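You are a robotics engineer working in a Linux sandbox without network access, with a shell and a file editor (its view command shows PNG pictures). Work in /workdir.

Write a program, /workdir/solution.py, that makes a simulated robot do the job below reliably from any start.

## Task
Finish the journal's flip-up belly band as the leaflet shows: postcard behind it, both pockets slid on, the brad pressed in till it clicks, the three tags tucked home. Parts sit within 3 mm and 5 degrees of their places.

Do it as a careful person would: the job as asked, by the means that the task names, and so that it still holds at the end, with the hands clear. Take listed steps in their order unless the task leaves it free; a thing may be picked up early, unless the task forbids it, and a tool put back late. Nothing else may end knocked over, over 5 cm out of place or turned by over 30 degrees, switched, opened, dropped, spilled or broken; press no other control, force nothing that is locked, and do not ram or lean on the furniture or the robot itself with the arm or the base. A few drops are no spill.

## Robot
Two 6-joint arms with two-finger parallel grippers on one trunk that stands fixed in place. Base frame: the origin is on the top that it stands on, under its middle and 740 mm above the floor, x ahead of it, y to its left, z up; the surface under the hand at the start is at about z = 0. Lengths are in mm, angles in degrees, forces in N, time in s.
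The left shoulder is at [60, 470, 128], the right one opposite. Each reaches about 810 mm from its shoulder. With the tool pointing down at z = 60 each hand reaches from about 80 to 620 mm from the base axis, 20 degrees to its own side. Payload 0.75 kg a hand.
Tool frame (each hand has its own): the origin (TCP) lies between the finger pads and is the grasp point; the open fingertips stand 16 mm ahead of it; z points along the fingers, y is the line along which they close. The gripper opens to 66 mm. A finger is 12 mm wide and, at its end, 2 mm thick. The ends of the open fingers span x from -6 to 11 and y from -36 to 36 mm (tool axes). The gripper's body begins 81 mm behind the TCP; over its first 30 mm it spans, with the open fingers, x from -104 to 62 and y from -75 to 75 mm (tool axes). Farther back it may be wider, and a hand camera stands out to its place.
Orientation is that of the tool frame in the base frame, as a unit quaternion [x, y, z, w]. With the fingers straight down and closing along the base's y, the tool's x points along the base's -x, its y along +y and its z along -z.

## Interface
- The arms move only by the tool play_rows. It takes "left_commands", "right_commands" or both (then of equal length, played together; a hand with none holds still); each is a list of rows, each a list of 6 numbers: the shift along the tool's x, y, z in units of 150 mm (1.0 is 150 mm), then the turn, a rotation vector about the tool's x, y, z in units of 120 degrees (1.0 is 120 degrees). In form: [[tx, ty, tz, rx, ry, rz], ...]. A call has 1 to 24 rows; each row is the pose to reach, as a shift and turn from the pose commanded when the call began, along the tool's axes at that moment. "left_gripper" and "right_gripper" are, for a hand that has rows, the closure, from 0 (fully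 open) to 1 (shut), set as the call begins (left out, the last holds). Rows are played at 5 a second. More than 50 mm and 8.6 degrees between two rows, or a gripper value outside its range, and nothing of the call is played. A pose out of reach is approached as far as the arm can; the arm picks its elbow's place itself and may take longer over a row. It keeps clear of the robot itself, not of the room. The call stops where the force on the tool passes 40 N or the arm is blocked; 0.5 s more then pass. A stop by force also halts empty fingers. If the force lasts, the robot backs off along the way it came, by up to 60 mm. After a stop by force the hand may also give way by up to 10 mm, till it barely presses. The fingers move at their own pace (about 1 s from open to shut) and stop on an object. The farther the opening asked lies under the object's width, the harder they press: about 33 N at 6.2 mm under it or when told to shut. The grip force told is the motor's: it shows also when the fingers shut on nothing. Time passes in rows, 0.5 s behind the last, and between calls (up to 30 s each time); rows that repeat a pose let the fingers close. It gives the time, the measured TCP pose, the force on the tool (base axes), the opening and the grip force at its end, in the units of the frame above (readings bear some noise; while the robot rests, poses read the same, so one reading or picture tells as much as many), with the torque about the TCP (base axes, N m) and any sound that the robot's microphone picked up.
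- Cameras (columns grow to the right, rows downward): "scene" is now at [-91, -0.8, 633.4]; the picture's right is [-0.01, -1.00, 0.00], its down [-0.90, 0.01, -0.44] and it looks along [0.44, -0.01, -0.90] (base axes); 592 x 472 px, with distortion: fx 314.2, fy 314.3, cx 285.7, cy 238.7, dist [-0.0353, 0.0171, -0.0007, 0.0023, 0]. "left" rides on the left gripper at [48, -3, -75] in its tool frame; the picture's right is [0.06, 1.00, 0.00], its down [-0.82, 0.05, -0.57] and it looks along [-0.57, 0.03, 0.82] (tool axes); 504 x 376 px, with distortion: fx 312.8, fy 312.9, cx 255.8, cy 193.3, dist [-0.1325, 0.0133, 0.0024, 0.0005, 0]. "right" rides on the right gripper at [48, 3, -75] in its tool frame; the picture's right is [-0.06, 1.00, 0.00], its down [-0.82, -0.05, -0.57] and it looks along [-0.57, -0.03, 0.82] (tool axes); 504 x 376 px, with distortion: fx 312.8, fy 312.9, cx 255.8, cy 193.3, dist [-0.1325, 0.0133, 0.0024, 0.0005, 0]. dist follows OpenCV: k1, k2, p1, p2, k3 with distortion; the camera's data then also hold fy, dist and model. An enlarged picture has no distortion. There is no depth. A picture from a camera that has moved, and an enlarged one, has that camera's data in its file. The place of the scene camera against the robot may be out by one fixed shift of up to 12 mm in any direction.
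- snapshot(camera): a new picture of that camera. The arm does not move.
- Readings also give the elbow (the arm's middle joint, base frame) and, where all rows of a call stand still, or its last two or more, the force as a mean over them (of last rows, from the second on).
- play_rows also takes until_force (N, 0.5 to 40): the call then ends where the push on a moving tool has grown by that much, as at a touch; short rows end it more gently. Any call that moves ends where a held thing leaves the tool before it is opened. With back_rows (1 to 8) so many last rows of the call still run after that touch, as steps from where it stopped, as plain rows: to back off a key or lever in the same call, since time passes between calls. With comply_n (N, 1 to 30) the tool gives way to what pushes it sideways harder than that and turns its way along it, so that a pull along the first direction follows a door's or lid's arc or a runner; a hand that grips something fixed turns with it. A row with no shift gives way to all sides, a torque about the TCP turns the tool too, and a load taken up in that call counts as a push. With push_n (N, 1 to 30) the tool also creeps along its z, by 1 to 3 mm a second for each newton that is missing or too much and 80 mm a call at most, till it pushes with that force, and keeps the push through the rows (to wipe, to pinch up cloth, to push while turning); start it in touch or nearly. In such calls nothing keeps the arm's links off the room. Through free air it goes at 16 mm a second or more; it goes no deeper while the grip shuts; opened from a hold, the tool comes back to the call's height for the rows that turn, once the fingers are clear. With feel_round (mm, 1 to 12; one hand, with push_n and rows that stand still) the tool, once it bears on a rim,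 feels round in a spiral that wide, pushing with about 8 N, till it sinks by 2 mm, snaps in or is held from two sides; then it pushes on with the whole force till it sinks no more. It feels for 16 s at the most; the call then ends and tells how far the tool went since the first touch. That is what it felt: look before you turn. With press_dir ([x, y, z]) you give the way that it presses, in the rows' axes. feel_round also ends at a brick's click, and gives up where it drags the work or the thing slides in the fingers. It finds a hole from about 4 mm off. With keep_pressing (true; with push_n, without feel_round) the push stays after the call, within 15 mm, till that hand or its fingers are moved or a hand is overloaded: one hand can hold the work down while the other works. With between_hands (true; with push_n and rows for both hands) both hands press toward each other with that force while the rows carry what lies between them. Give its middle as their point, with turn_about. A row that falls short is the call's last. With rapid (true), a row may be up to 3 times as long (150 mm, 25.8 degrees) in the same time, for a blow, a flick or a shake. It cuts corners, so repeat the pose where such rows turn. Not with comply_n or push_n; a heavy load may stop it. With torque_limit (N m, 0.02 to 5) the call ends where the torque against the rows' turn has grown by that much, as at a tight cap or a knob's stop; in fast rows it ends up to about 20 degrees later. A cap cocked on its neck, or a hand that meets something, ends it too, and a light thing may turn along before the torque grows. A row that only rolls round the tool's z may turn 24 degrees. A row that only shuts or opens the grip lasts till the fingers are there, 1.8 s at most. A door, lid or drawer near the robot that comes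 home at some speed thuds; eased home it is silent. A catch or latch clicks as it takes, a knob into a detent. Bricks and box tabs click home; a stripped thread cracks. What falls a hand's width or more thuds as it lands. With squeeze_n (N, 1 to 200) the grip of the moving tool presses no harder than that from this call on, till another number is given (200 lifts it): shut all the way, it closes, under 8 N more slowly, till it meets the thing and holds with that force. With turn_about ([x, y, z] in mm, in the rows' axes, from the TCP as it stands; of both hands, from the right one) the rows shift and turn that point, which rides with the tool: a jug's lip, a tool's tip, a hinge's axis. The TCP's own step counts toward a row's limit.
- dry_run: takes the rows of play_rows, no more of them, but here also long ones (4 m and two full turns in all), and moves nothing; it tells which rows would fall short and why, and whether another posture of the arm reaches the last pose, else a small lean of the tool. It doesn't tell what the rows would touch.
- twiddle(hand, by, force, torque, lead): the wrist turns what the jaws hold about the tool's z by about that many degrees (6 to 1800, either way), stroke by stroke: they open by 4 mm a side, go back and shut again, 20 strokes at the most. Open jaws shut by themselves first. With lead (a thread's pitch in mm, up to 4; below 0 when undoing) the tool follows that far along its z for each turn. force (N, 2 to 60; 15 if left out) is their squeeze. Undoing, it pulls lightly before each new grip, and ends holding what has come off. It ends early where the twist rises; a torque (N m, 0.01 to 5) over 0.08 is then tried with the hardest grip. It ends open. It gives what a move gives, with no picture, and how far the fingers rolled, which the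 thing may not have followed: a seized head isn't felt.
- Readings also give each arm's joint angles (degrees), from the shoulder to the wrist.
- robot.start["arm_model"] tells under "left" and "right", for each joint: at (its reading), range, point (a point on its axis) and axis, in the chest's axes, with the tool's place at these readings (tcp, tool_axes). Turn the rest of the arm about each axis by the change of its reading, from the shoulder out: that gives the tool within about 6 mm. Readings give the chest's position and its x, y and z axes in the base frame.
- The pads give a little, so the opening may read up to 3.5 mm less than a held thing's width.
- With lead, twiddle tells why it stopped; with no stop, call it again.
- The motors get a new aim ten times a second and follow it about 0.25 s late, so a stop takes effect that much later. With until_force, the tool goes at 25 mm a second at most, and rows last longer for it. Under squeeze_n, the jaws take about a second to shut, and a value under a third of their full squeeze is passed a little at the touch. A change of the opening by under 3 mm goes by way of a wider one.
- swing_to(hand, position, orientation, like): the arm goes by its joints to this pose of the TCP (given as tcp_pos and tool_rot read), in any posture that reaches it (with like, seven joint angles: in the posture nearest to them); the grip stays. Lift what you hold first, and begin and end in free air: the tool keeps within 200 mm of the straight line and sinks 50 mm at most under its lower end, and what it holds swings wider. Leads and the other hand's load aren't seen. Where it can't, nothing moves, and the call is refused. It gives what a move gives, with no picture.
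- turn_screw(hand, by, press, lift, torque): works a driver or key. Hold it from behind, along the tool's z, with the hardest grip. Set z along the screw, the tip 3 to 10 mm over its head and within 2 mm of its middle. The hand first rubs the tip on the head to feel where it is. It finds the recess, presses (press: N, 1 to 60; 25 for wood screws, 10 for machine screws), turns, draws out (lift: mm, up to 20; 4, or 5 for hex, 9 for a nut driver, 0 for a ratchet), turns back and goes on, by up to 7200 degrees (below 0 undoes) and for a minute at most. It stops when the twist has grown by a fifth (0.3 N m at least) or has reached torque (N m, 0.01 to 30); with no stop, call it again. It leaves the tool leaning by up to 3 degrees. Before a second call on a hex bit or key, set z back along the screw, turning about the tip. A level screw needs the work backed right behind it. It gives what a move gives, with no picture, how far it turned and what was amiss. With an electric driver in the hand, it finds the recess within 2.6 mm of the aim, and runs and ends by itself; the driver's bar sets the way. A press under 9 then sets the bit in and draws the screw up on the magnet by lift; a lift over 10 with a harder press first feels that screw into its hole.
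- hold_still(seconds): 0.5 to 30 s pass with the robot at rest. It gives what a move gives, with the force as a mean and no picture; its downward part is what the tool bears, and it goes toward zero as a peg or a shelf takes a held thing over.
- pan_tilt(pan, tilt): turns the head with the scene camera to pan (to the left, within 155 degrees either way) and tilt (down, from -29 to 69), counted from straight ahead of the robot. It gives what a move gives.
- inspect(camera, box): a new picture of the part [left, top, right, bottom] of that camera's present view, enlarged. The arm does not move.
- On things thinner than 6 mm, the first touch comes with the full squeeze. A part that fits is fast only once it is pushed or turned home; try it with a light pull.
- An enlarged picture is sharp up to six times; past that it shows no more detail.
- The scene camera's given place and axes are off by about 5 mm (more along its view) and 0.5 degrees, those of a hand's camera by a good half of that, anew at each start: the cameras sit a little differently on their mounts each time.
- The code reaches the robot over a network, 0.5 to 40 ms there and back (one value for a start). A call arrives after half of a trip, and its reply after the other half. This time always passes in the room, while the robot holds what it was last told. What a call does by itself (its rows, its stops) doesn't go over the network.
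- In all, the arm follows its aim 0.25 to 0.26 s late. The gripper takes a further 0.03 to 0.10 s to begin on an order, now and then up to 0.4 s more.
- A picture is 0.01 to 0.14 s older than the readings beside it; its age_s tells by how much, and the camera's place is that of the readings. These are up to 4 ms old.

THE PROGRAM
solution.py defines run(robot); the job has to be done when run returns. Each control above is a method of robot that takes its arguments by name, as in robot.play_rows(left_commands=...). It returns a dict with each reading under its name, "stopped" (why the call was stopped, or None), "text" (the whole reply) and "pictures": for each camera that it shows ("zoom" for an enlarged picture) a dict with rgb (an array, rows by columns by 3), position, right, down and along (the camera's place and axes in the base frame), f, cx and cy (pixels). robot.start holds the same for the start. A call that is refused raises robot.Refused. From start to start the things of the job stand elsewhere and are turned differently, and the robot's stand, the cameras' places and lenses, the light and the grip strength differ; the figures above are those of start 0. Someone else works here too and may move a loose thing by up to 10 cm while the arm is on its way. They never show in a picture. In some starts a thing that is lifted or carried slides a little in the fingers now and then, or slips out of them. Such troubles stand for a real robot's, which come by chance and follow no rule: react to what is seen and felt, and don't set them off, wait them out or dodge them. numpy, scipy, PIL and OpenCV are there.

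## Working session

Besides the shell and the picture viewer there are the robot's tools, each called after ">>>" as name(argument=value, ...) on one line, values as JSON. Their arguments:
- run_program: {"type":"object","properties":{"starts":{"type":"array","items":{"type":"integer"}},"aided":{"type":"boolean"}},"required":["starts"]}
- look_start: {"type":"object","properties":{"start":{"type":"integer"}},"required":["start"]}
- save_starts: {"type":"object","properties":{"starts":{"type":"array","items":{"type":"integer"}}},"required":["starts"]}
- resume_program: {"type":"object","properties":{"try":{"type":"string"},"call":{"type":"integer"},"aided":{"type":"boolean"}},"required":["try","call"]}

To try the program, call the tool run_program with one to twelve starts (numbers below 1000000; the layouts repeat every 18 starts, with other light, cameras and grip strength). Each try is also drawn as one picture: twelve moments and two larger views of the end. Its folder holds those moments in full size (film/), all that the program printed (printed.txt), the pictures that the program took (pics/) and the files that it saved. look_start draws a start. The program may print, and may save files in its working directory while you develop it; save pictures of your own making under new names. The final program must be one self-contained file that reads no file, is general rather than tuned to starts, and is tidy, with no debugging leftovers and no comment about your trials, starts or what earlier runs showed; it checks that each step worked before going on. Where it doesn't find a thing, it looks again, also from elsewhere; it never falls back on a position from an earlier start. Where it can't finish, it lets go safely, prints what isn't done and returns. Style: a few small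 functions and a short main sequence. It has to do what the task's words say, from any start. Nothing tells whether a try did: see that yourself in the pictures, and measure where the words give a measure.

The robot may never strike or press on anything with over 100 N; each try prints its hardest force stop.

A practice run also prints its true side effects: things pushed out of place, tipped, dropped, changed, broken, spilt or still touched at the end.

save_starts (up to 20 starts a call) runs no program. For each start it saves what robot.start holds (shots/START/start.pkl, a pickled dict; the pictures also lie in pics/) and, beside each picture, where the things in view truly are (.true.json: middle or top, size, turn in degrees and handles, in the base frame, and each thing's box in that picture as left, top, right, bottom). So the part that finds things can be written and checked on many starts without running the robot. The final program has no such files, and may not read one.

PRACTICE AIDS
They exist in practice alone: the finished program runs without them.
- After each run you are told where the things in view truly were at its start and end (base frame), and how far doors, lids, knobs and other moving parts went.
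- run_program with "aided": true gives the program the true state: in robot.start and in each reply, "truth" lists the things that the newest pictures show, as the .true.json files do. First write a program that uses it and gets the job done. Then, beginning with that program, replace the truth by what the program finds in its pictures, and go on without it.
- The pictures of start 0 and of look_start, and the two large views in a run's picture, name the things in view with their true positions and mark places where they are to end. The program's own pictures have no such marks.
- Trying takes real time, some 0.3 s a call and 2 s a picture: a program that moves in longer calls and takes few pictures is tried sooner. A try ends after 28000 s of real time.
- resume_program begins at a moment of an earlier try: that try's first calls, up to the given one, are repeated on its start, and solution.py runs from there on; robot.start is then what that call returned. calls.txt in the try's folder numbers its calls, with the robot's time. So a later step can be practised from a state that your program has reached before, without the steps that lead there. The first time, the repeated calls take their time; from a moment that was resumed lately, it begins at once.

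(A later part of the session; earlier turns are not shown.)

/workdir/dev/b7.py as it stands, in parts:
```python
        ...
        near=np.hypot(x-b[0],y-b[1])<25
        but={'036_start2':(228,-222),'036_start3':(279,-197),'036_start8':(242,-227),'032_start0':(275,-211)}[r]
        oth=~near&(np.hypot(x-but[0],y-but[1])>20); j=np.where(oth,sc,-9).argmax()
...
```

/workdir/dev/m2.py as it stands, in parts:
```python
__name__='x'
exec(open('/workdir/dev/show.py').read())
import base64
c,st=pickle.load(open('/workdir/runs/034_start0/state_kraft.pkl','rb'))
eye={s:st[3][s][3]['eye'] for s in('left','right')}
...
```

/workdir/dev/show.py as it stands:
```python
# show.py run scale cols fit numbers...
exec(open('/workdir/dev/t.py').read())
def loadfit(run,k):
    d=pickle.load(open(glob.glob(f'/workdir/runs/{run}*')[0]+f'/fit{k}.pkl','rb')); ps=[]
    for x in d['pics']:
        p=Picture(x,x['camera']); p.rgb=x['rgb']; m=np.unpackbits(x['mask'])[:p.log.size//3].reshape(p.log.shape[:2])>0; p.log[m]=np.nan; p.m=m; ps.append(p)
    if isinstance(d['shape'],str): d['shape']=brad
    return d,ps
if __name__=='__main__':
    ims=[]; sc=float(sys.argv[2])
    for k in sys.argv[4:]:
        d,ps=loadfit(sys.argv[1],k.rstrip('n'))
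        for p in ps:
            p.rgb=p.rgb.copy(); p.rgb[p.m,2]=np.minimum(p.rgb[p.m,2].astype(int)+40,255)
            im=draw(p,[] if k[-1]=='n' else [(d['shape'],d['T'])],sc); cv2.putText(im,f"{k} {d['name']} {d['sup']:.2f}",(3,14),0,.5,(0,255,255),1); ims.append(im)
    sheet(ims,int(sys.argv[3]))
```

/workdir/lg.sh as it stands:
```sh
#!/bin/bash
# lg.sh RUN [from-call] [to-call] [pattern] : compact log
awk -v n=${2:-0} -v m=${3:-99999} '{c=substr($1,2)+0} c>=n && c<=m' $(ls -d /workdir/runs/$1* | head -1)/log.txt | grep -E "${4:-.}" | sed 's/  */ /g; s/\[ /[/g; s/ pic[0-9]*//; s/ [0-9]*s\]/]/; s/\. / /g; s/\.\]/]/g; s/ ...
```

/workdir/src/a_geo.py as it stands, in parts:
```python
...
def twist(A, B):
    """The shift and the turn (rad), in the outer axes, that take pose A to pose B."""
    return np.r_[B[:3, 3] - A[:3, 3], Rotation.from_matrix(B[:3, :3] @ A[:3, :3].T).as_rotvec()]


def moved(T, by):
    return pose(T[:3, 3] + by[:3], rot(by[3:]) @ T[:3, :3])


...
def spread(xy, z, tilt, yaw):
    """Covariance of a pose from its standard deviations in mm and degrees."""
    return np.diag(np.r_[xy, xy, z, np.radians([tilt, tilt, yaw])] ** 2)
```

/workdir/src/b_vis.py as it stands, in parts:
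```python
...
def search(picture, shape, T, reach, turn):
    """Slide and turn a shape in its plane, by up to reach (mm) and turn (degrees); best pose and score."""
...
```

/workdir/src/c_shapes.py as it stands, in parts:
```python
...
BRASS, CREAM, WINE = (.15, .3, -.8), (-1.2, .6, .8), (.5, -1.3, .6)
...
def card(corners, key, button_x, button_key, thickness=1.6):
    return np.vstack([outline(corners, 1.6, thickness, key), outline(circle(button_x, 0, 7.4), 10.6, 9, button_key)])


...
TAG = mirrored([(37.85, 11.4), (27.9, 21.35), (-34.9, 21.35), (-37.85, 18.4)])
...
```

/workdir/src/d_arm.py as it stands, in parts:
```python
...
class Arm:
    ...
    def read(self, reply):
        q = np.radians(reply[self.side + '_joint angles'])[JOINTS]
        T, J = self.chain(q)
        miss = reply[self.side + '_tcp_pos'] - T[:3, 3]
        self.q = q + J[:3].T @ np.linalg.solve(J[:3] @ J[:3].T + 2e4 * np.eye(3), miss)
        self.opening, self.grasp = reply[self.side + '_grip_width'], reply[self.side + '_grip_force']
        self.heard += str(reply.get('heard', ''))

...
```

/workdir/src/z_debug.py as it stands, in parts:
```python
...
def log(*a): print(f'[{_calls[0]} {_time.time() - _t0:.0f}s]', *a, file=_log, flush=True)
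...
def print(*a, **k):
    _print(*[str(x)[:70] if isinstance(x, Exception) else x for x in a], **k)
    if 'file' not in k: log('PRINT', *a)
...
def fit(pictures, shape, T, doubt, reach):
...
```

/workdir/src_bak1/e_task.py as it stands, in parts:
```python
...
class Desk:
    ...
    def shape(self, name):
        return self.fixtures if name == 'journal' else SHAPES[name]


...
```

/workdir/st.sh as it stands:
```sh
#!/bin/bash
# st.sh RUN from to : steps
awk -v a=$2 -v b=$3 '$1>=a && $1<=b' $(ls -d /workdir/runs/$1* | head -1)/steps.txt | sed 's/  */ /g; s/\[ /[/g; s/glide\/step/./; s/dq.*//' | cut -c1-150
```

```bash
cd /workdir; ./lg.sh 040_start1 0 130 'PRINT|true fern' | cut -c1-100; ./st.sh 040_start1 58 76 | cut -c1-100 | tail -8; n=$(grep 'DROP rose' runs/040_start1/log.txt | sed 's/\[\([0-9]*\).*/\1/'); ./lg.sh 040_start1 $n $((n+22)) 'PRINT|true|fit' | cut -c1-115 | head -20; n=$(grep 'DROP str' runs/040_start4/log.txt | sed 's/\[\([0-9]*\).*/\1/'); ./lg.sh 040_start4 $n $((n+32)) 'PRINT|true|fit' | cut -c1-115 | head -32
```

```text
[80] PRINT the postcard is not in the fingers
[105] PRINT the postcard is not in the fingers
69 r take/grip at [159.6 -139.1 49.2 90.2 -15.2 1.1] w 27.9 g 0 F [-0.2 -0.6 1.4]
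70 r . at [161.5 -139.6 45. 90. -14.9 0.4] w 27.9 g 0 F [1.1 -0.1 2.2] err [1.9 -1.9 -0.2] 
71 r . at [159.9 -137.8 41. 90.2 -15.3 0.1] w 27.9 g 0 F [0.2 -0.8 0.9] err [0.3 -1.4 -0.2] 
72 r . at [160.3 -135.5 37.4 90. -15.5 -0.6] w 27.9 g 0 F [0.3 0.2 1.6] err [0.7 -0.5 0.2] 
73 r . at [160.4 -134.6 33.9 90.1 -15.4 -0.7] w 27.9 g 0 F [1.1 0.1 1.1] err [0.4 -0.3 0. ] 
74 r . at [160.3 -133.2 30.8 90. -15.5 -0.7] w 27.9 g 0 F [-0.3 0.6 2.3] err [0.7 -0. 0.4] 
75 r . at [159.9 -132.7 27.8 90.2 -15.5 -0.6] w 27.9 g 0 F [1. 0. 2.3] err [0.2 -0.3 0.2] 
76 r take/grip at [159.4 -132.4 27.1 90.1 -15.7 -0.5] w 0.0 g 0 F [-0.7 0.2 1.3]
[245] PRINT DROP rose pocket at 0.63
[250] true rose pocket [184.0, -65.0, 19.0] -91.0 31 [0.0, 39.0]
[251] fit87 look_for journal sup 0.87 at [241 71.3 -0.1 -90.9 0 0 ] d [0 0 -0 0 -0 -0]
[253] fit88 look_for rose pocket sup 0.19 at [167.5 -50.7 30.1 -91.8 1.1 -0.7] d [0.1 2.5 0.1 1.1 0.6 -1.2]
[253] fit89 look_for rose pocket sup 0.32 at [173.9 -56.7 21.8 -103.4 6 -3.4] d [6.5 -3.5 -8.2 6.4 2.6 -12.6]
[253] fit90 look_for rose pocket sup 0.37 at [174.5 -57 20.2 -103.8 6.7 -3 ] d [0.6 -0.3 -1.5 0.6 -0.5 -0.5]
[253] fit91 look_for rose pocket sup 0.59 at [146.9 -54.6 79.7 -97.6 21.8 -15.2] d [-20.5 -1.3 49.7 22.7 13.5 -4 ]
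[253] fit92 look_for rose pocket sup 0.58 at [144.4 -53.9 85 -98.1 22.7 -15.6] d [-2.6 0.6 5.3 1 0.2 -0.3]
[255] fit93 observe journal sup 0.87 at [240.7 72.2 -0.3 -90.9 0.2 -0.1] d [-0.3 0.9 -0.2 0.2 0.2 -0 ]
[258] fit94 observe rose pocket sup 0.41 at [147.9 -56.9 85.7 -91.1 23.4 -15.2] d [3.6 -3 0.7 0.7 -0.5 6.8]
[258] fit95 observe rose pocket sup 0.40 at [150.5 -56.6 85.1 -91 24.4 -4.5] d [6.1 -2.6 0.1 0.9 -10.3 2.6]
[258] fit96 observe rose pocket sup 0.43 at [151.1 -55.9 83.4 -91 24 -0.9] d [0.6 0.7 -1.7 -0.4 -3.4 -1.4]
[258] fit97 observe rose pocket sup 0.46 at [151.7 -56.7 85.1 -90.9 23.8 1.7] d [7.3 -2.8 0.1 -0.1 -16 0.3]
[258] fit98 observe rose pocket sup 0.46 at [151.9 -56.7 85.1 -91 24.1 3.2] d [0.2 0 -0 0.3 -1.3 -0.7]
[259] fit99 observe rose pocket sup 0.29 at [148.3 -85.7 85.5 -90.4 21.1 -14.2] d [-0.1 0.5 0.5 -1.6 -1.3 -4.8]
[259] fit100 observe rose pocket sup 0.28 at [148 -85.7 88 -89.7 21.2 -16.5] d [-0.4 0.5 3 -1.6 0.8 -3.3]
[259] fit101 observe rose pocket sup 0.28 at [148.2 -85.9 86.9 -89.9 20.5 -15.2] d [0.2 -0.2 -1.1 -0.7 -1.3 -0.7]
[259] fit102 observe rose pocket sup 0.29 at [145.7 -83.3 105.8 -91.8 32.4 -35.8] d [-2.7 2.9 20.8 9.2 18.1 3.7]
[259] fit103 observe rose pocket sup 0.28 at [145.8 -82.9 104.7 -91.6 33.1 -34.9] d [0.1 0.4 -1 0.7 -0.8 -0.4]
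[261] fit104 observe rose pocket sup 0.14 at [148.2 -57.3 87.3 -87.1 24.7 -13.8] d [0.3 -0.3 1.6 1.2 -1.2 3.4]
[761] PRINT DROP striped tag at 0.73
[766] true striped [232.0, -92.0, 11.0] -91.0 9 [0.0, 22.0]
[767] fit231 look_for journal sup 0.90 at [252.6 98.2 0 -93.3 -0 0 ] d [0.7 0.4 0.2 -0 -0 -0 ]
[769] fit232 look_for striped tag sup 0.30 at [223.8 -80.8 28.6 -92.2 -0.8 -1.1] d [-2.4 -0.7 -1.4 -0.7 1.2 7 ]
[769] fit233 look_for striped tag sup 0.47 at [225.7 -82.2 20 -89.5 -5.8 -1.3] d [-0.5 -2.1 -10 -5.7 1.7 9.6]
[769] fit234 look_for striped tag sup 0.52 at [227.2 -82.8 17 -91.4 -8.7 0.4] d [1.5 -0.6 -3 -2.9 -1.6 -1.6]
[769] fit235 look_for striped tag sup 0.44 at [229.1 -83.2 13.2 -83.3 7.7 0.1] d [2.9 -3.1 -16.8 7.7 -0.3 15.9]
[769] fit236 look_for striped tag sup 0.41 at [229.9 -83.5 11.6 -83.4 7.4 0.3] d [0.8 -0.3 -1.6 -0.3 -0.2 -0.1]
[771] fit237 look_for striped tag sup 0.32 at [167.3 -82.8 15.5 5.5 -1.1 -0.5] d [-0.1 -2.1 0.5 -0.4 -1.2 -2.5]
[771] fit238 look_for striped tag sup 0.33 at [166.1 -82.5 17.7 5.8 -2.5 0.8] d [-1.3 -1.8 2.7 1 -2.4 -2.1]
[771] fit239 look_for striped tag sup 0.35 at [166.1 -82.4 17.8 5.9 -2.5 0.3] d [-0 0 0.1 -0.4 -0.1 0 ]
[771] fit240 look_for striped tag sup 0.35 at [159.2 -80.6 31.9 6.3 -4.6 7.4] d [-8.3 0.1 16.9 7.9 -3.6 -1.4]
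[771] fit241 look_for striped tag sup 0.36 at [158 -80 34.7 6.1 -3.9 6.9] d [-1.1 0.5 2.7 -0.5 0.7 -0.2]
[773] fit242 look_for striped tag sup 0.39 at [227.9 49.5 13.2 177.9 -0.8 -1.5] d [1.8 2.5 -1.8 1.5 0.8 -2.1]
[773] fit243 look_for striped tag sup 0.39 at [223.4 48.4 22.4 176.9 -2.2 -0.6] d [-2.7 1.4 7.4 0.7 2.2 -3.1]
[773] fit244 look_for striped tag sup 0.36 at [221.9 48.2 25.5 177.3 -2.8 -1 ] d [-1.5 -0.3 3.1 0.4 0.6 0.4]
[773] fit245 look_for striped tag sup 0.26 at [214.8 44.5 51.3 -178.8 16.1 0.9] d [-11.3 -2.5 36.3 -0.7 -16.2 1.1]
[773] fit246 look_for striped tag sup 0.27 at [213 44.4 54.5 -179.1 15.1 1 ] d [-1.7 -0.1 3.3 -0.2 1.1 -0.4]
[776] fit247 look_for striped tag sup 0.27 at [178.2 -94 30.9 -75.3 -0.1 0.4] d [0.1 -1.3 0.9 -0 -0.4 -0 ]
[776] fit248 look_for striped tag sup 0.26 at [179 -96.5 34.4 -75.3 0.4 -3.3] d [0.9 -3.7 4.4 -0.4 3.3 -0.1]
[776] fit249 look_for striped tag sup 0.30 at [178 -93.5 31.6 -75.4 1.6 -3.6] d [-1 3 -2.9 1.1 0.6 -0.1]
[776] fit250 look_for striped tag sup 0.41 at [187.9 -124.9 65.6 -74.9 -6.9 -14.8] d [9.8 -32.2 35.6 -10.4 12.6 -0.
[776] fit251 look_for striped tag sup 0.41 at [188 -125.2 66.2 -74.9 -7.4 -14.6] d [0.1 -0.3 0.6 -0.4 -0.3 0.1]
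[778] fit252 look_for striped tag sup 0.30 at [173.3 -78.9 16.9 104.7 -0 0.9] d [1.7 -2.4 1.9 -0.2 0.9 0.7]
[778] fit253 look_for striped tag sup 0.37 at [172.3 -77 15.3 104.4 -3.1 10 ] d [0.7 -0.5 0.3 0.6 10.4 0.7]
[778] fit254 look_for striped tag sup 0.39 at [171.3 -74.6 13 104.5 -4 12.2] d [-1 2.4 -2.3 0.3 2.4 0.2]
[778] fit255 look_for striped tag sup 0.40 at [182.2 -106.7 46.9 104.9 3.1 10.7] d [10.6 -30.2 31.9 -5.6 9.6 0.6]
[778] fit256 look_for striped tag sup 0.42 at [182.1 -106.6 46.4 105 3.5 11.2] d [-0.1 0.1 -0.5 -0.6 0.4 0.1]
[780] fit257 look_for striped tag sup 0.35 at [196.7 66.2 13.2 3.6 1.2 0.2] d [0 -1.7 -1.8 0.1 1.2 -4.4]
[780] fit258 look_for striped tag sup 0.56 at [192.6 53.2 21.3 8.9 6.7 -0.4] d [-4.1 -14.7 6.3 -1.4 6.5 1 ]
[780] fit259 look_for striped tag sup 0.50 at [193.5 48.6 24.3 9.5 7.5 -0.3] d [0.9 -4.6 3 -0.1 0.9 0.6]
[780] fit260 look_for striped tag sup 0.66 at [197.5 32.9 40.6 7.4 7.6 11.4] d [0.8 -35.1 25.6 10.2 9 -1.4]
```

```bash
cd /workdir; ./lg.sh 040_start1 50 70 'fit' | cut -c1-115; python dev/show.py 040_start1 0.75 4 $(./lg.sh 040_start1 50 70 'observe postcard' | awk '{print substr($2,4)}' | sed -n '1p;$p') 88n 92; cp pics/a.png pics/b1.png; python dev/show.py 040_start4 0.75 4 234 234n 260 247n; python -c "
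import cv2,numpy as np
a,b=cv2.imread('/workdir/pics/b1.png'),cv2.imread('/workdir/pics/a.png'); w=min(a.shape[1],b.shape[1])
cv2.imwrite('/workdir/pics/a.png',np.vstack([a[:,:w],b[:,:w]]))"
```

```text
[51] fit36 look_for journal sup 0.92 at [239.2 71.5 -0.1 -90.9 0 0 ] d [-0 0 -0 0 -0 0]
[53] fit37 look_for journal sup 0.91 at [239.2 71.5 -0.1 -90.9 0 0 ] d [0 0 -0 0 -0 0]
[61] fit38 look_for journal sup 0.91 at [241 71.3 -0 -90.9 0 0 ] d [1.8 -0.2 0 0 -0 -0 ]
[63] fit39 look_for postcard sup 0.77 at [156.2 -166 23.4 -89 2.8 4.3] d [-1.8 2.2 8.4 2.8 -4.3 1 ]
[64] fit40 band_is_down sup 0.04 at [241.6 71.3 -0 -90.9 0 0 ] d [0.6 0 0 -0 -0 0.1]
[66] fit41 observe postcard sup 0.32 at [157.6 -166.1 25.1 -90 1.7 3.9] d [1.4 -0 1.7 -1.1 0.4 -1 ]
[66] fit42 observe postcard sup 0.61 at [158.4 -174.5 26 -89.6 0.8 -0.6] d [2.2 -8.5 2.6 -2.1 4.9 -0.5]
[66] fit43 observe postcard sup 0.65 at [158.5 -174.5 26.3 -89.5 0.5 -0.9] d [0.1 -0 0.3 -0.2 0.3 0.1]
[68] fit44 observe postcard sup 0.72 at [159.7 -174.3 21.6 -90.1 0.6 0.4] d [1.1 0.2 -4.7 0.1 -1.4 -0.6]
```

View /workdir/pics/a.png

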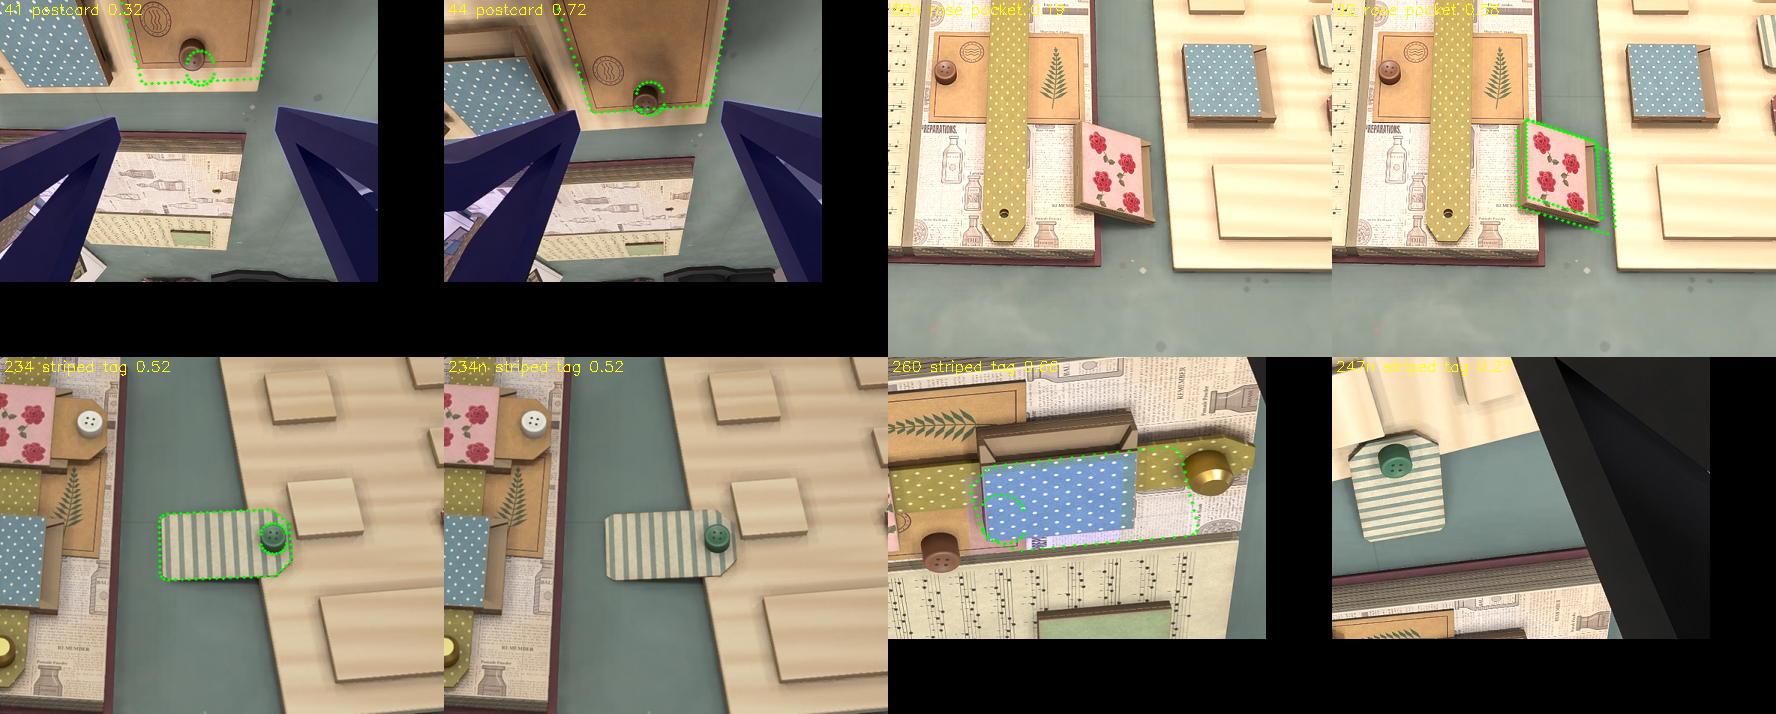

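```bash
cd /workdir; cat > dev/k1.py <<'E'
__name__='x'
exec(open('/workdir/dev/show.py').read())
import re
S=[]
for r in ('034_start0','036_start2','036_start3','036_start8','040_start4','040_start1'):
    for l in open(f'/workdir/runs/{r}/log.txt'):
        m=re.search(r'fit(\d+) \S+ (\w+) striped tag sup (\S+)',l)
        if m and (float(m[3])>0.68 and not(r=='040_start4' and int(m[1])>231) or (r,m[1])==('040_start4','234')): S.append((r,int(m[1]),m[2]))
D=[loadfit(r,k) for r,k,_ in S]; print(len(D))
for key in [CREAM,(-.9,1.4,.1),(-1,1.4,.2),(-1.1,1.4,.3),(-1,1.8,-.1),(-1.2,1.8,.1),(-1.2,1.2,.5),(-1.4,2.2,0),(-1,1.4,.4)]:
    sh=card(TAG*0.995,key,28,(-.9,.6,0),0); o=[];e=[]
    for d,ps in D:
        T,s=fit(ps,sh,moved(d['T'],np.r_[1,-1,0,0,0,0]),spread(2,1,1,2),3); o.append(s); e.append(norm(twist(T,d['T'])[:3]))
    o=np.array(o);e=np.array(e); kinds=np.array([k for _,_,k in S]); sp=[i for i,x in enumerate(S) if x[:2]==('040_start4',234)][0]
    print(key,{k:(round(o[kinds==k].mean(),2),round(o[kinds==k].min(),2),round(e[kinds==k].mean(),1)) for k in ('look_for','survey','observe','check')}.values().__repr__().replace('np.float64','')[12:],'table',round(o[sp],2))
E
python dev/k1.py
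```

```text
48
(-1.2, 0.6, 0.8) [((0.77), (0.51), (0.4)), ((0.87), (0.85), (0.5)), ((0.82), (0.77), (0.9)), ((0.75), (0.66), (0.3))]) table 0.51
(-0.9, 1.4, 0.1) [((0.77), (0.61), (1.0)), ((0.81), (0.77), (0.9)), ((0.82), (0.71), (0.4)), ((0.73), (0.6), (1.0))]) table 0.61
(-1, 1.4, 0.2) [((0.75), (0.58), (0.6)), ((0.81), (0.78), (0.9)), ((0.83), (0.7), (0.4)), ((0.74), (0.6), (1.0))]) table 0.58
(-1.1, 1.4, 0.3) [((0.76), (0.6), (0.6)), ((0.83), (0.79), (0.9)), ((0.82), (0.69), (0.3)), ((0.74), (0.6), (1.0))]) table 0.6
(-1, 1.8, -0.1) [((0.74), (0.61), (1.0)), ((0.78), (0.74), (0.9)), ((0.82), (0.7), (0.4)), ((0.74), (0.6), (1.1))]) table 0.61
(-1.2, 1.8, 0.1) [((0.77), (0.63), (0.6)), ((0.81), (0.77), (0.9)), ((0.83), (0.7), (0.4)), ((0.73), (0.61), (1.0))]) table 0.63
(-1.2, 1.2, 0.5) [((0.79), (0.61), (0.6)), ((0.84), (0.79), (0.8)), ((0.83), (0.72), (0.3)), ((0.72), (0.59), (0.4))]) table 0.61
(-1.4, 2.2, 0) [((0.77), (0.64), (0.6)), ((0.82), (0.79), (0.9)), ((0.84), (0.73), (0.4)), ((0.74), (0.61), (1.0))]) table 0.64
(-1, 1.4, 0.4) [((0.75), (0.61), (0.9)), ((0.8), (0.77), (0.8)), ((0.82), (0.69), (0.4)), ((0.73), (0.63), (1.0))]) table 0.61
```

```bash
cd /workdir; ls; wc -l src/*; cat build.sh; cat src/a_geo.py src/b_vis.py
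```

```text
__pycache__
build.sh
dev
lg.sh
pics
resume.sh
runs
shots
solution.py
src
src_bak1
src_bak2
st.sh
start0
surv
   65 src/a_geo.py
  168 src/b_vis.py
  109 src/c_shapes.py
  157 src/d_arm.py
  364 src/e_task.py
  314 src/f_steps.py
   12 src/x1.py
    2 src/x2.py
  130 src/z_debug.py
 1321 total
#!/bin/bash
cd /workdir/src; if [ "$1" = final ]; then cat [a-y]_*.py > ../solution.py; else cat [a-y]_*.py z_debug.py $1 > ../solution.py; fi; python -m py_compile ../solution.py
import contextlib
import copy
import itertools

import cv2
import numpy as np
from numpy.linalg import inv, norm
from scipy.optimize import least_squares
from scipy.spatial.transform import Rotation


class Trouble(Exception):
    """A step has not worked; the message says how."""


# ---------------------------------------------------------------- poses (4 x 4, mm)

def pose(p=(0, 0, 0), R=np.eye(3)):
    T = np.eye(4)
    T[:3, :3], T[:3, 3] = R, p
    return T


def rot(vector):
    return Rotation.from_rotvec(vector).as_matrix()


def at(x=0, y=0, z=0, yaw=0, pitch=0, roll=0):
    return pose((x, y, z), Rotation.from_euler('ZYX', [yaw, pitch, roll], degrees=True).as_matrix())


def apply(T, points):
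    return np.asarray(points) @ T[:3, :3].T + T[:3, 3]


def twist(A, B):
    """The shift and the turn (rad), in the outer axes, that take pose A to pose B."""
    return np.r_[B[:3, 3] - A[:3, 3], Rotation.from_matrix(B[:3, :3] @ A[:3, :3].T).as_rotvec()]


def moved(T, by):
    return pose(T[:3, 3] + by[:3], rot(by[3:]) @ T[:3, :3])


def raised(T, by):
    return at(z=by) @ T


def spun(T, heading):
    """A pose spun about its own z axis till its y axis lies square to a heading (degrees)."""
    x = np.cross(at(yaw=heading)[:3, 1], T[:3, 2])
    return pose(T[:3, 3], np.c_[x / norm(x), np.cross(T[:3, 2], x / norm(x)), T[:3, 2]])


def yaw_of(T):
    return np.degrees(np.arctan2(T[1, 0], T[0, 0]))


def tilt_of(T):
    return np.degrees(np.arccos(np.clip(T[2, 2], -1, 1)))


def spread(xy, z, tilt, yaw):
    """Covariance of a pose from its standard deviations in mm and degrees."""
    return np.diag(np.r_[xy, xy, z, np.radians([tilt, tilt, yaw])] ** 2)


# ---------------------------------------------------------------- seeing

class Camera:
    """One of the robot's cameras."""

    def __init__(self, robot, name):
        self.robot, self.name, self.lens = robot, name, robot.start['pictures'][name]

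    def picture(self, place, points, margin):
        """An enlarged picture of these points and a margin (mm) round them, the camera being at place."""
        d = apply(inv(place), np.atleast_2d(points))
        d[:, 2] = np.maximum(d[:, 2], 30)
        rays = np.clip(d[:, :2] / d[:, 2:], -1, 1)
        pixels = self.lens['f'] * rays * (1 + self.lens['dist'][0] * (rays ** 2).sum(1, keepdims=True))
        size = np.array(self.lens['rgb'].shape[1::-1])
        pad = self.lens['f'] * margin / np.median(d[:, 2])
        low, high = (np.clip(p + [self.lens['cx'], self.lens['cy']], 0, size)
                     for p in (pixels.min(0) - pad, pixels.max(0) + pad))
        half = size / 2 * np.clip(((high - low) / size).max(), 1 / 6, 1)
        middle = np.clip((low + high) / 2, half, size - half)
        reply = self.robot.inspect(camera=self.name, box=np.r_[middle - half, middle + half].tolist())
        return Picture(reply['pictures']['zoom'], place)


def camera_place(data):
    return pose(data['position'], Rotation.from_matrix(np.c_[data['right'], data['down'], data['along']]).as_matrix())


class Picture:
    """An undistorted picture, kept as log colours so that light and colour cast cancel at edges."""

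    def __init__(self, data, camera):
        self.log = np.log(cv2.GaussianBlur(data['rgb'].astype(np.float32), (0, 0), 0.6) + 12)
        self.f, self.centre, self.camera = data['f'], np.array([data['cx'], data['cy']]), camera

    def pixels(self, points):
        d = apply(inv(self.camera), points)
        return self.centre + self.f * d[..., :2] / np.maximum(d[..., 2:], 1)

    def sample(self, pixels):
        flat = pixels.reshape(len(pixels), -1, 2).astype(np.float32)
        colours = cv2.remap(self.log, flat, None, cv2.INTER_LINEAR, borderValue=(np.nan,) * 3)
        return colours.reshape(*pixels.shape[:-1], 3)

    def plan(self, T, cell, n):
        """The xy plane of a pose as seen square on, in n by n cells of so many mm."""
        x, y = np.meshgrid(*[(np.arange(3 * n) - 3 * n // 2) * cell / 3] * 2)
        fine = self.sample(self.pixels(apply(T, np.dstack([x, y, 0 * x]))))
        return cv2.resize(fine, (n, n), interpolation=cv2.INTER_AREA)

    def without(self, *bodies):
        """The same picture with the convex hulls of these sets of points blanked."""
        other = copy.copy(self)
        other.log = self.log.copy()
        for points in bodies:
            hull = cv2.convexHull(np.int32(np.clip(self.pixels(points), -9999, 9999)))
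            cv2.fillConvexPoly(other.log, hull, (np.nan,) * 3)
            cv2.polylines(other.log, [hull], True, (np.nan,) * 3, 4)
        return other


def silhouette(shape, T, eye):
    """The ends of a shape's edge pieces as seen from eye: the lower edge where a side face shows."""
    a, b, up = apply(T, shape[:, :3]), apply(T, shape[:, 3:6]), T[:3, 2]
    facing = (np.cross(b - a, up) * (eye - a)).sum(1) > 0
    drop = np.outer((facing == (up @ (eye - T[:3, 3]) > 0)) * shape[:, 6], up)
    return a - drop, b - drop


def search(picture, shape, T, reach, turn):
    """Slide and turn a shape in its plane, by up to reach (mm) and turn (degrees); best pose and score."""
    size = norm(shape[:, :2], axis=1).max()
    cell, top, eye = max(size / 20, reach / 200), T[2, 3] + np.median(shape[:, 2]), picture.camera[:3, 3]
    shifts, margin = int(reach / cell) + 1, int((size + 20) / cell)
    plan, slopes = picture.plan(at(*T[:2, 3], top), cell, 2 * (shifts + margin) + 1), {}
    for key in set(map(tuple, shape[:, 7:])):
        gy, gx = np.nan_to_num(np.gradient(cv2.GaussianBlur(plan @ np.float32(key), (3, 3), 0.5)))
        slopes[key] = np.array([gx, gy]) / (np.hypot(gx, gy) + 0.04)
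    best, pieces = (-1, T), shape[::len(shape) // 70 + 1]
    for yaw in np.arange(-turn, turn + 1, 4):
        U = moved(T, np.r_[0, 0, 0, 0, 0, np.radians(yaw)])
        a, b = (eye + (p - eye) * (top - eye[2]) / (p[:, 2:] - eye[2]) for p in silhouette(pieces, U, eye))
        cells = np.clip(np.round(((a + b) / 2 - T[:3, 3]) / cell), -margin, margin).astype(int) + margin
        along = np.float32((b - a) / norm(b - a, axis=1, keepdims=True))
        score = 0
        for (i, j, _), (dx, dy, _), key in zip(cells, along, pieces[:, 7:]):
            gx, gy = slopes[tuple(key)][:, j:j + 2 * shifts + 1, i:i + 2 * shifts + 1]
            score = score + dx * gy - dy * gx
        j, i = np.unravel_index(score.argmax(), score.shape)
        if score[j, i] / len(pieces) > best[0]:
            best = score[j, i] / len(pieces), at((i - shifts) * cell, (j - shifts) * cell) @ U
    return best[::-1]


def spot(picture, key, T, reach):
    """Slide a pose in its plane, by up to reach (mm), onto the round patch that is strongest in a colour key."""
    cells = int(reach / 1.5) + 5
    strength = np.nan_to_num(picture.plan(T, 1.5, 2 * cells + 1) @ np.float32(key), nan=-9)
    patches = cv2.blur(cv2.erode(strength, cv2.getStructuringElement(cv2.MORPH_ELLIPSE, (7, 7))), (3, 3))
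    j, i = np.unravel_index(patches.argmax(), patches.shape)
    return T @ at((i - cells) * 1.5, (j - cells) * 1.5)


def find_edges(picture, shape, T, reach):
    """For each edge piece in view: its middle, the plane through the camera in which the picture
    shows its edge (normal and offset), how clear that edge is, and the size of a pixel there."""
    eye, axes = picture.camera[:3, 3], picture.camera[:3, :3]
    shape = shape(apply(inv(T), eye)) if callable(shape) else shape
    a, b = silhouette(shape, T, eye)
    pa, pb = picture.pixels(a), picture.pixels(b)
    shown = np.isfinite(picture.sample(np.stack([pa, pb], axis=1))).all((1, 2))
    if not shown.any():
        return np.zeros((0, 9))
    middle, pa, pb, key = (a + b)[shown] / 2, pa[shown], pb[shown], shape[shown, 7:]
    out = (pb - pa)[:, ::-1] * [-1, 1] / norm(pb - pa, axis=1, keepdims=True)
    out *= np.sign(T[:3, 2] @ (eye - T[:3, 3]))
    pixel = (middle - eye) @ axes[:, 2] / picture.f
    radius = np.clip(reach / pixel, 1.5, 60)
    k = np.arange(-radius.max() - 2, radius.max() + 2, 0.5)
    strip = pa[:, None] + np.linspace(0, 1, 7)[:, None] * (pb - pa)[:, None]
    profile = np.median(picture.sample(strip[:, :, None] + k[:, None] * out[:, None, None]), axis=1)
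    step, k = np.nan_to_num(profile[:, :-4] - profile[:, 4:]), k[2:-2]
    strength = np.maximum((step * key[:, None]).sum(2), 0)
    near = np.maximum(1 - 0.6 * (k / radius[:, None]) ** 2, 0) * (abs(k) <= radius[:, None])
    peaks = (strength[:, 1:-1] >= np.maximum(strength[:, :-2], strength[:, 2:])) * (strength * near)[:, 1:-1]
    i = peaks.argmax(1) + 1
    left, peak, right = (strength[np.arange(len(i)), i + d] for d in (-1, 0, 1))
    offset = k[i] + 0.25 * np.clip((right - left) / (2 * peak - left - right + 1e-6), -1, 1)
    found = (pa + pb) / 2 + offset[:, None] * out - picture.centre
    normal = np.c_[out, -(found * out).sum(1) / picture.f] @ axes.T
    return np.c_[middle, normal, normal @ eye, np.clip(peaks.max(1) / 0.06, 0, 1) ** 2, pixel]


def fit(pictures, shape, T, doubt, reach):
    """Fit a shape's pose to the edges in pictures, from pose T with covariance doubt.
    Returns the pose and its support: the share of the edges in view that bear it out."""
    start, firmness = T, inv(doubt)
    for r in np.geomspace(reach, min(reach, 0.5), 5):
        edges = np.vstack([find_edges(p, shape, T, r) for p in pictures])
        if len(edges) < 6:
            return start, 0
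        points, normal, offset, clear, pixel = apply(inv(T), edges[:, :3]), edges[:, 3:6], *edges[:, 6:].T
        noise = np.hypot(0.08, 0.4 * pixel)
        for slack in np.geomspace(0.7, 0.25, 5) * r:
            arms = points @ T[:3, :3].T
            miss = offset - ((arms + T[:3, 3]) * normal).sum(1)
            J = np.c_[normal, np.cross(arms, normal)]
            width = np.hypot(slack, 2 * noise)
            weight = clear / (1 + (miss / width) ** 2) ** 2 / (0.5 * width) ** 2
            information = firmness + J.T @ (weight[:, None] * J)
            T = moved(T, np.linalg.solve(information, J.T @ (weight * miss) + firmness @ twist(T, start)))
    return T, np.mean(clear * (abs(miss) < width))


def refit(picture, shape, T, doubt, reach, enough=0.7):
    """Fit a shape's pose, and again with more freedom while its support is poor."""
    best = T, 0
    for loose in (1, 2.5, 5):
        found, support = fit([picture], shape, T, doubt * loose ** 2, reach * loose ** 0.8)
        if loose > 1:
            found, support = fit([picture], shape, found, doubt * loose, 2)
        if support > best[1] + 0.1:
            best = found, support
        if best[1] > enough:
            break
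    return best
```

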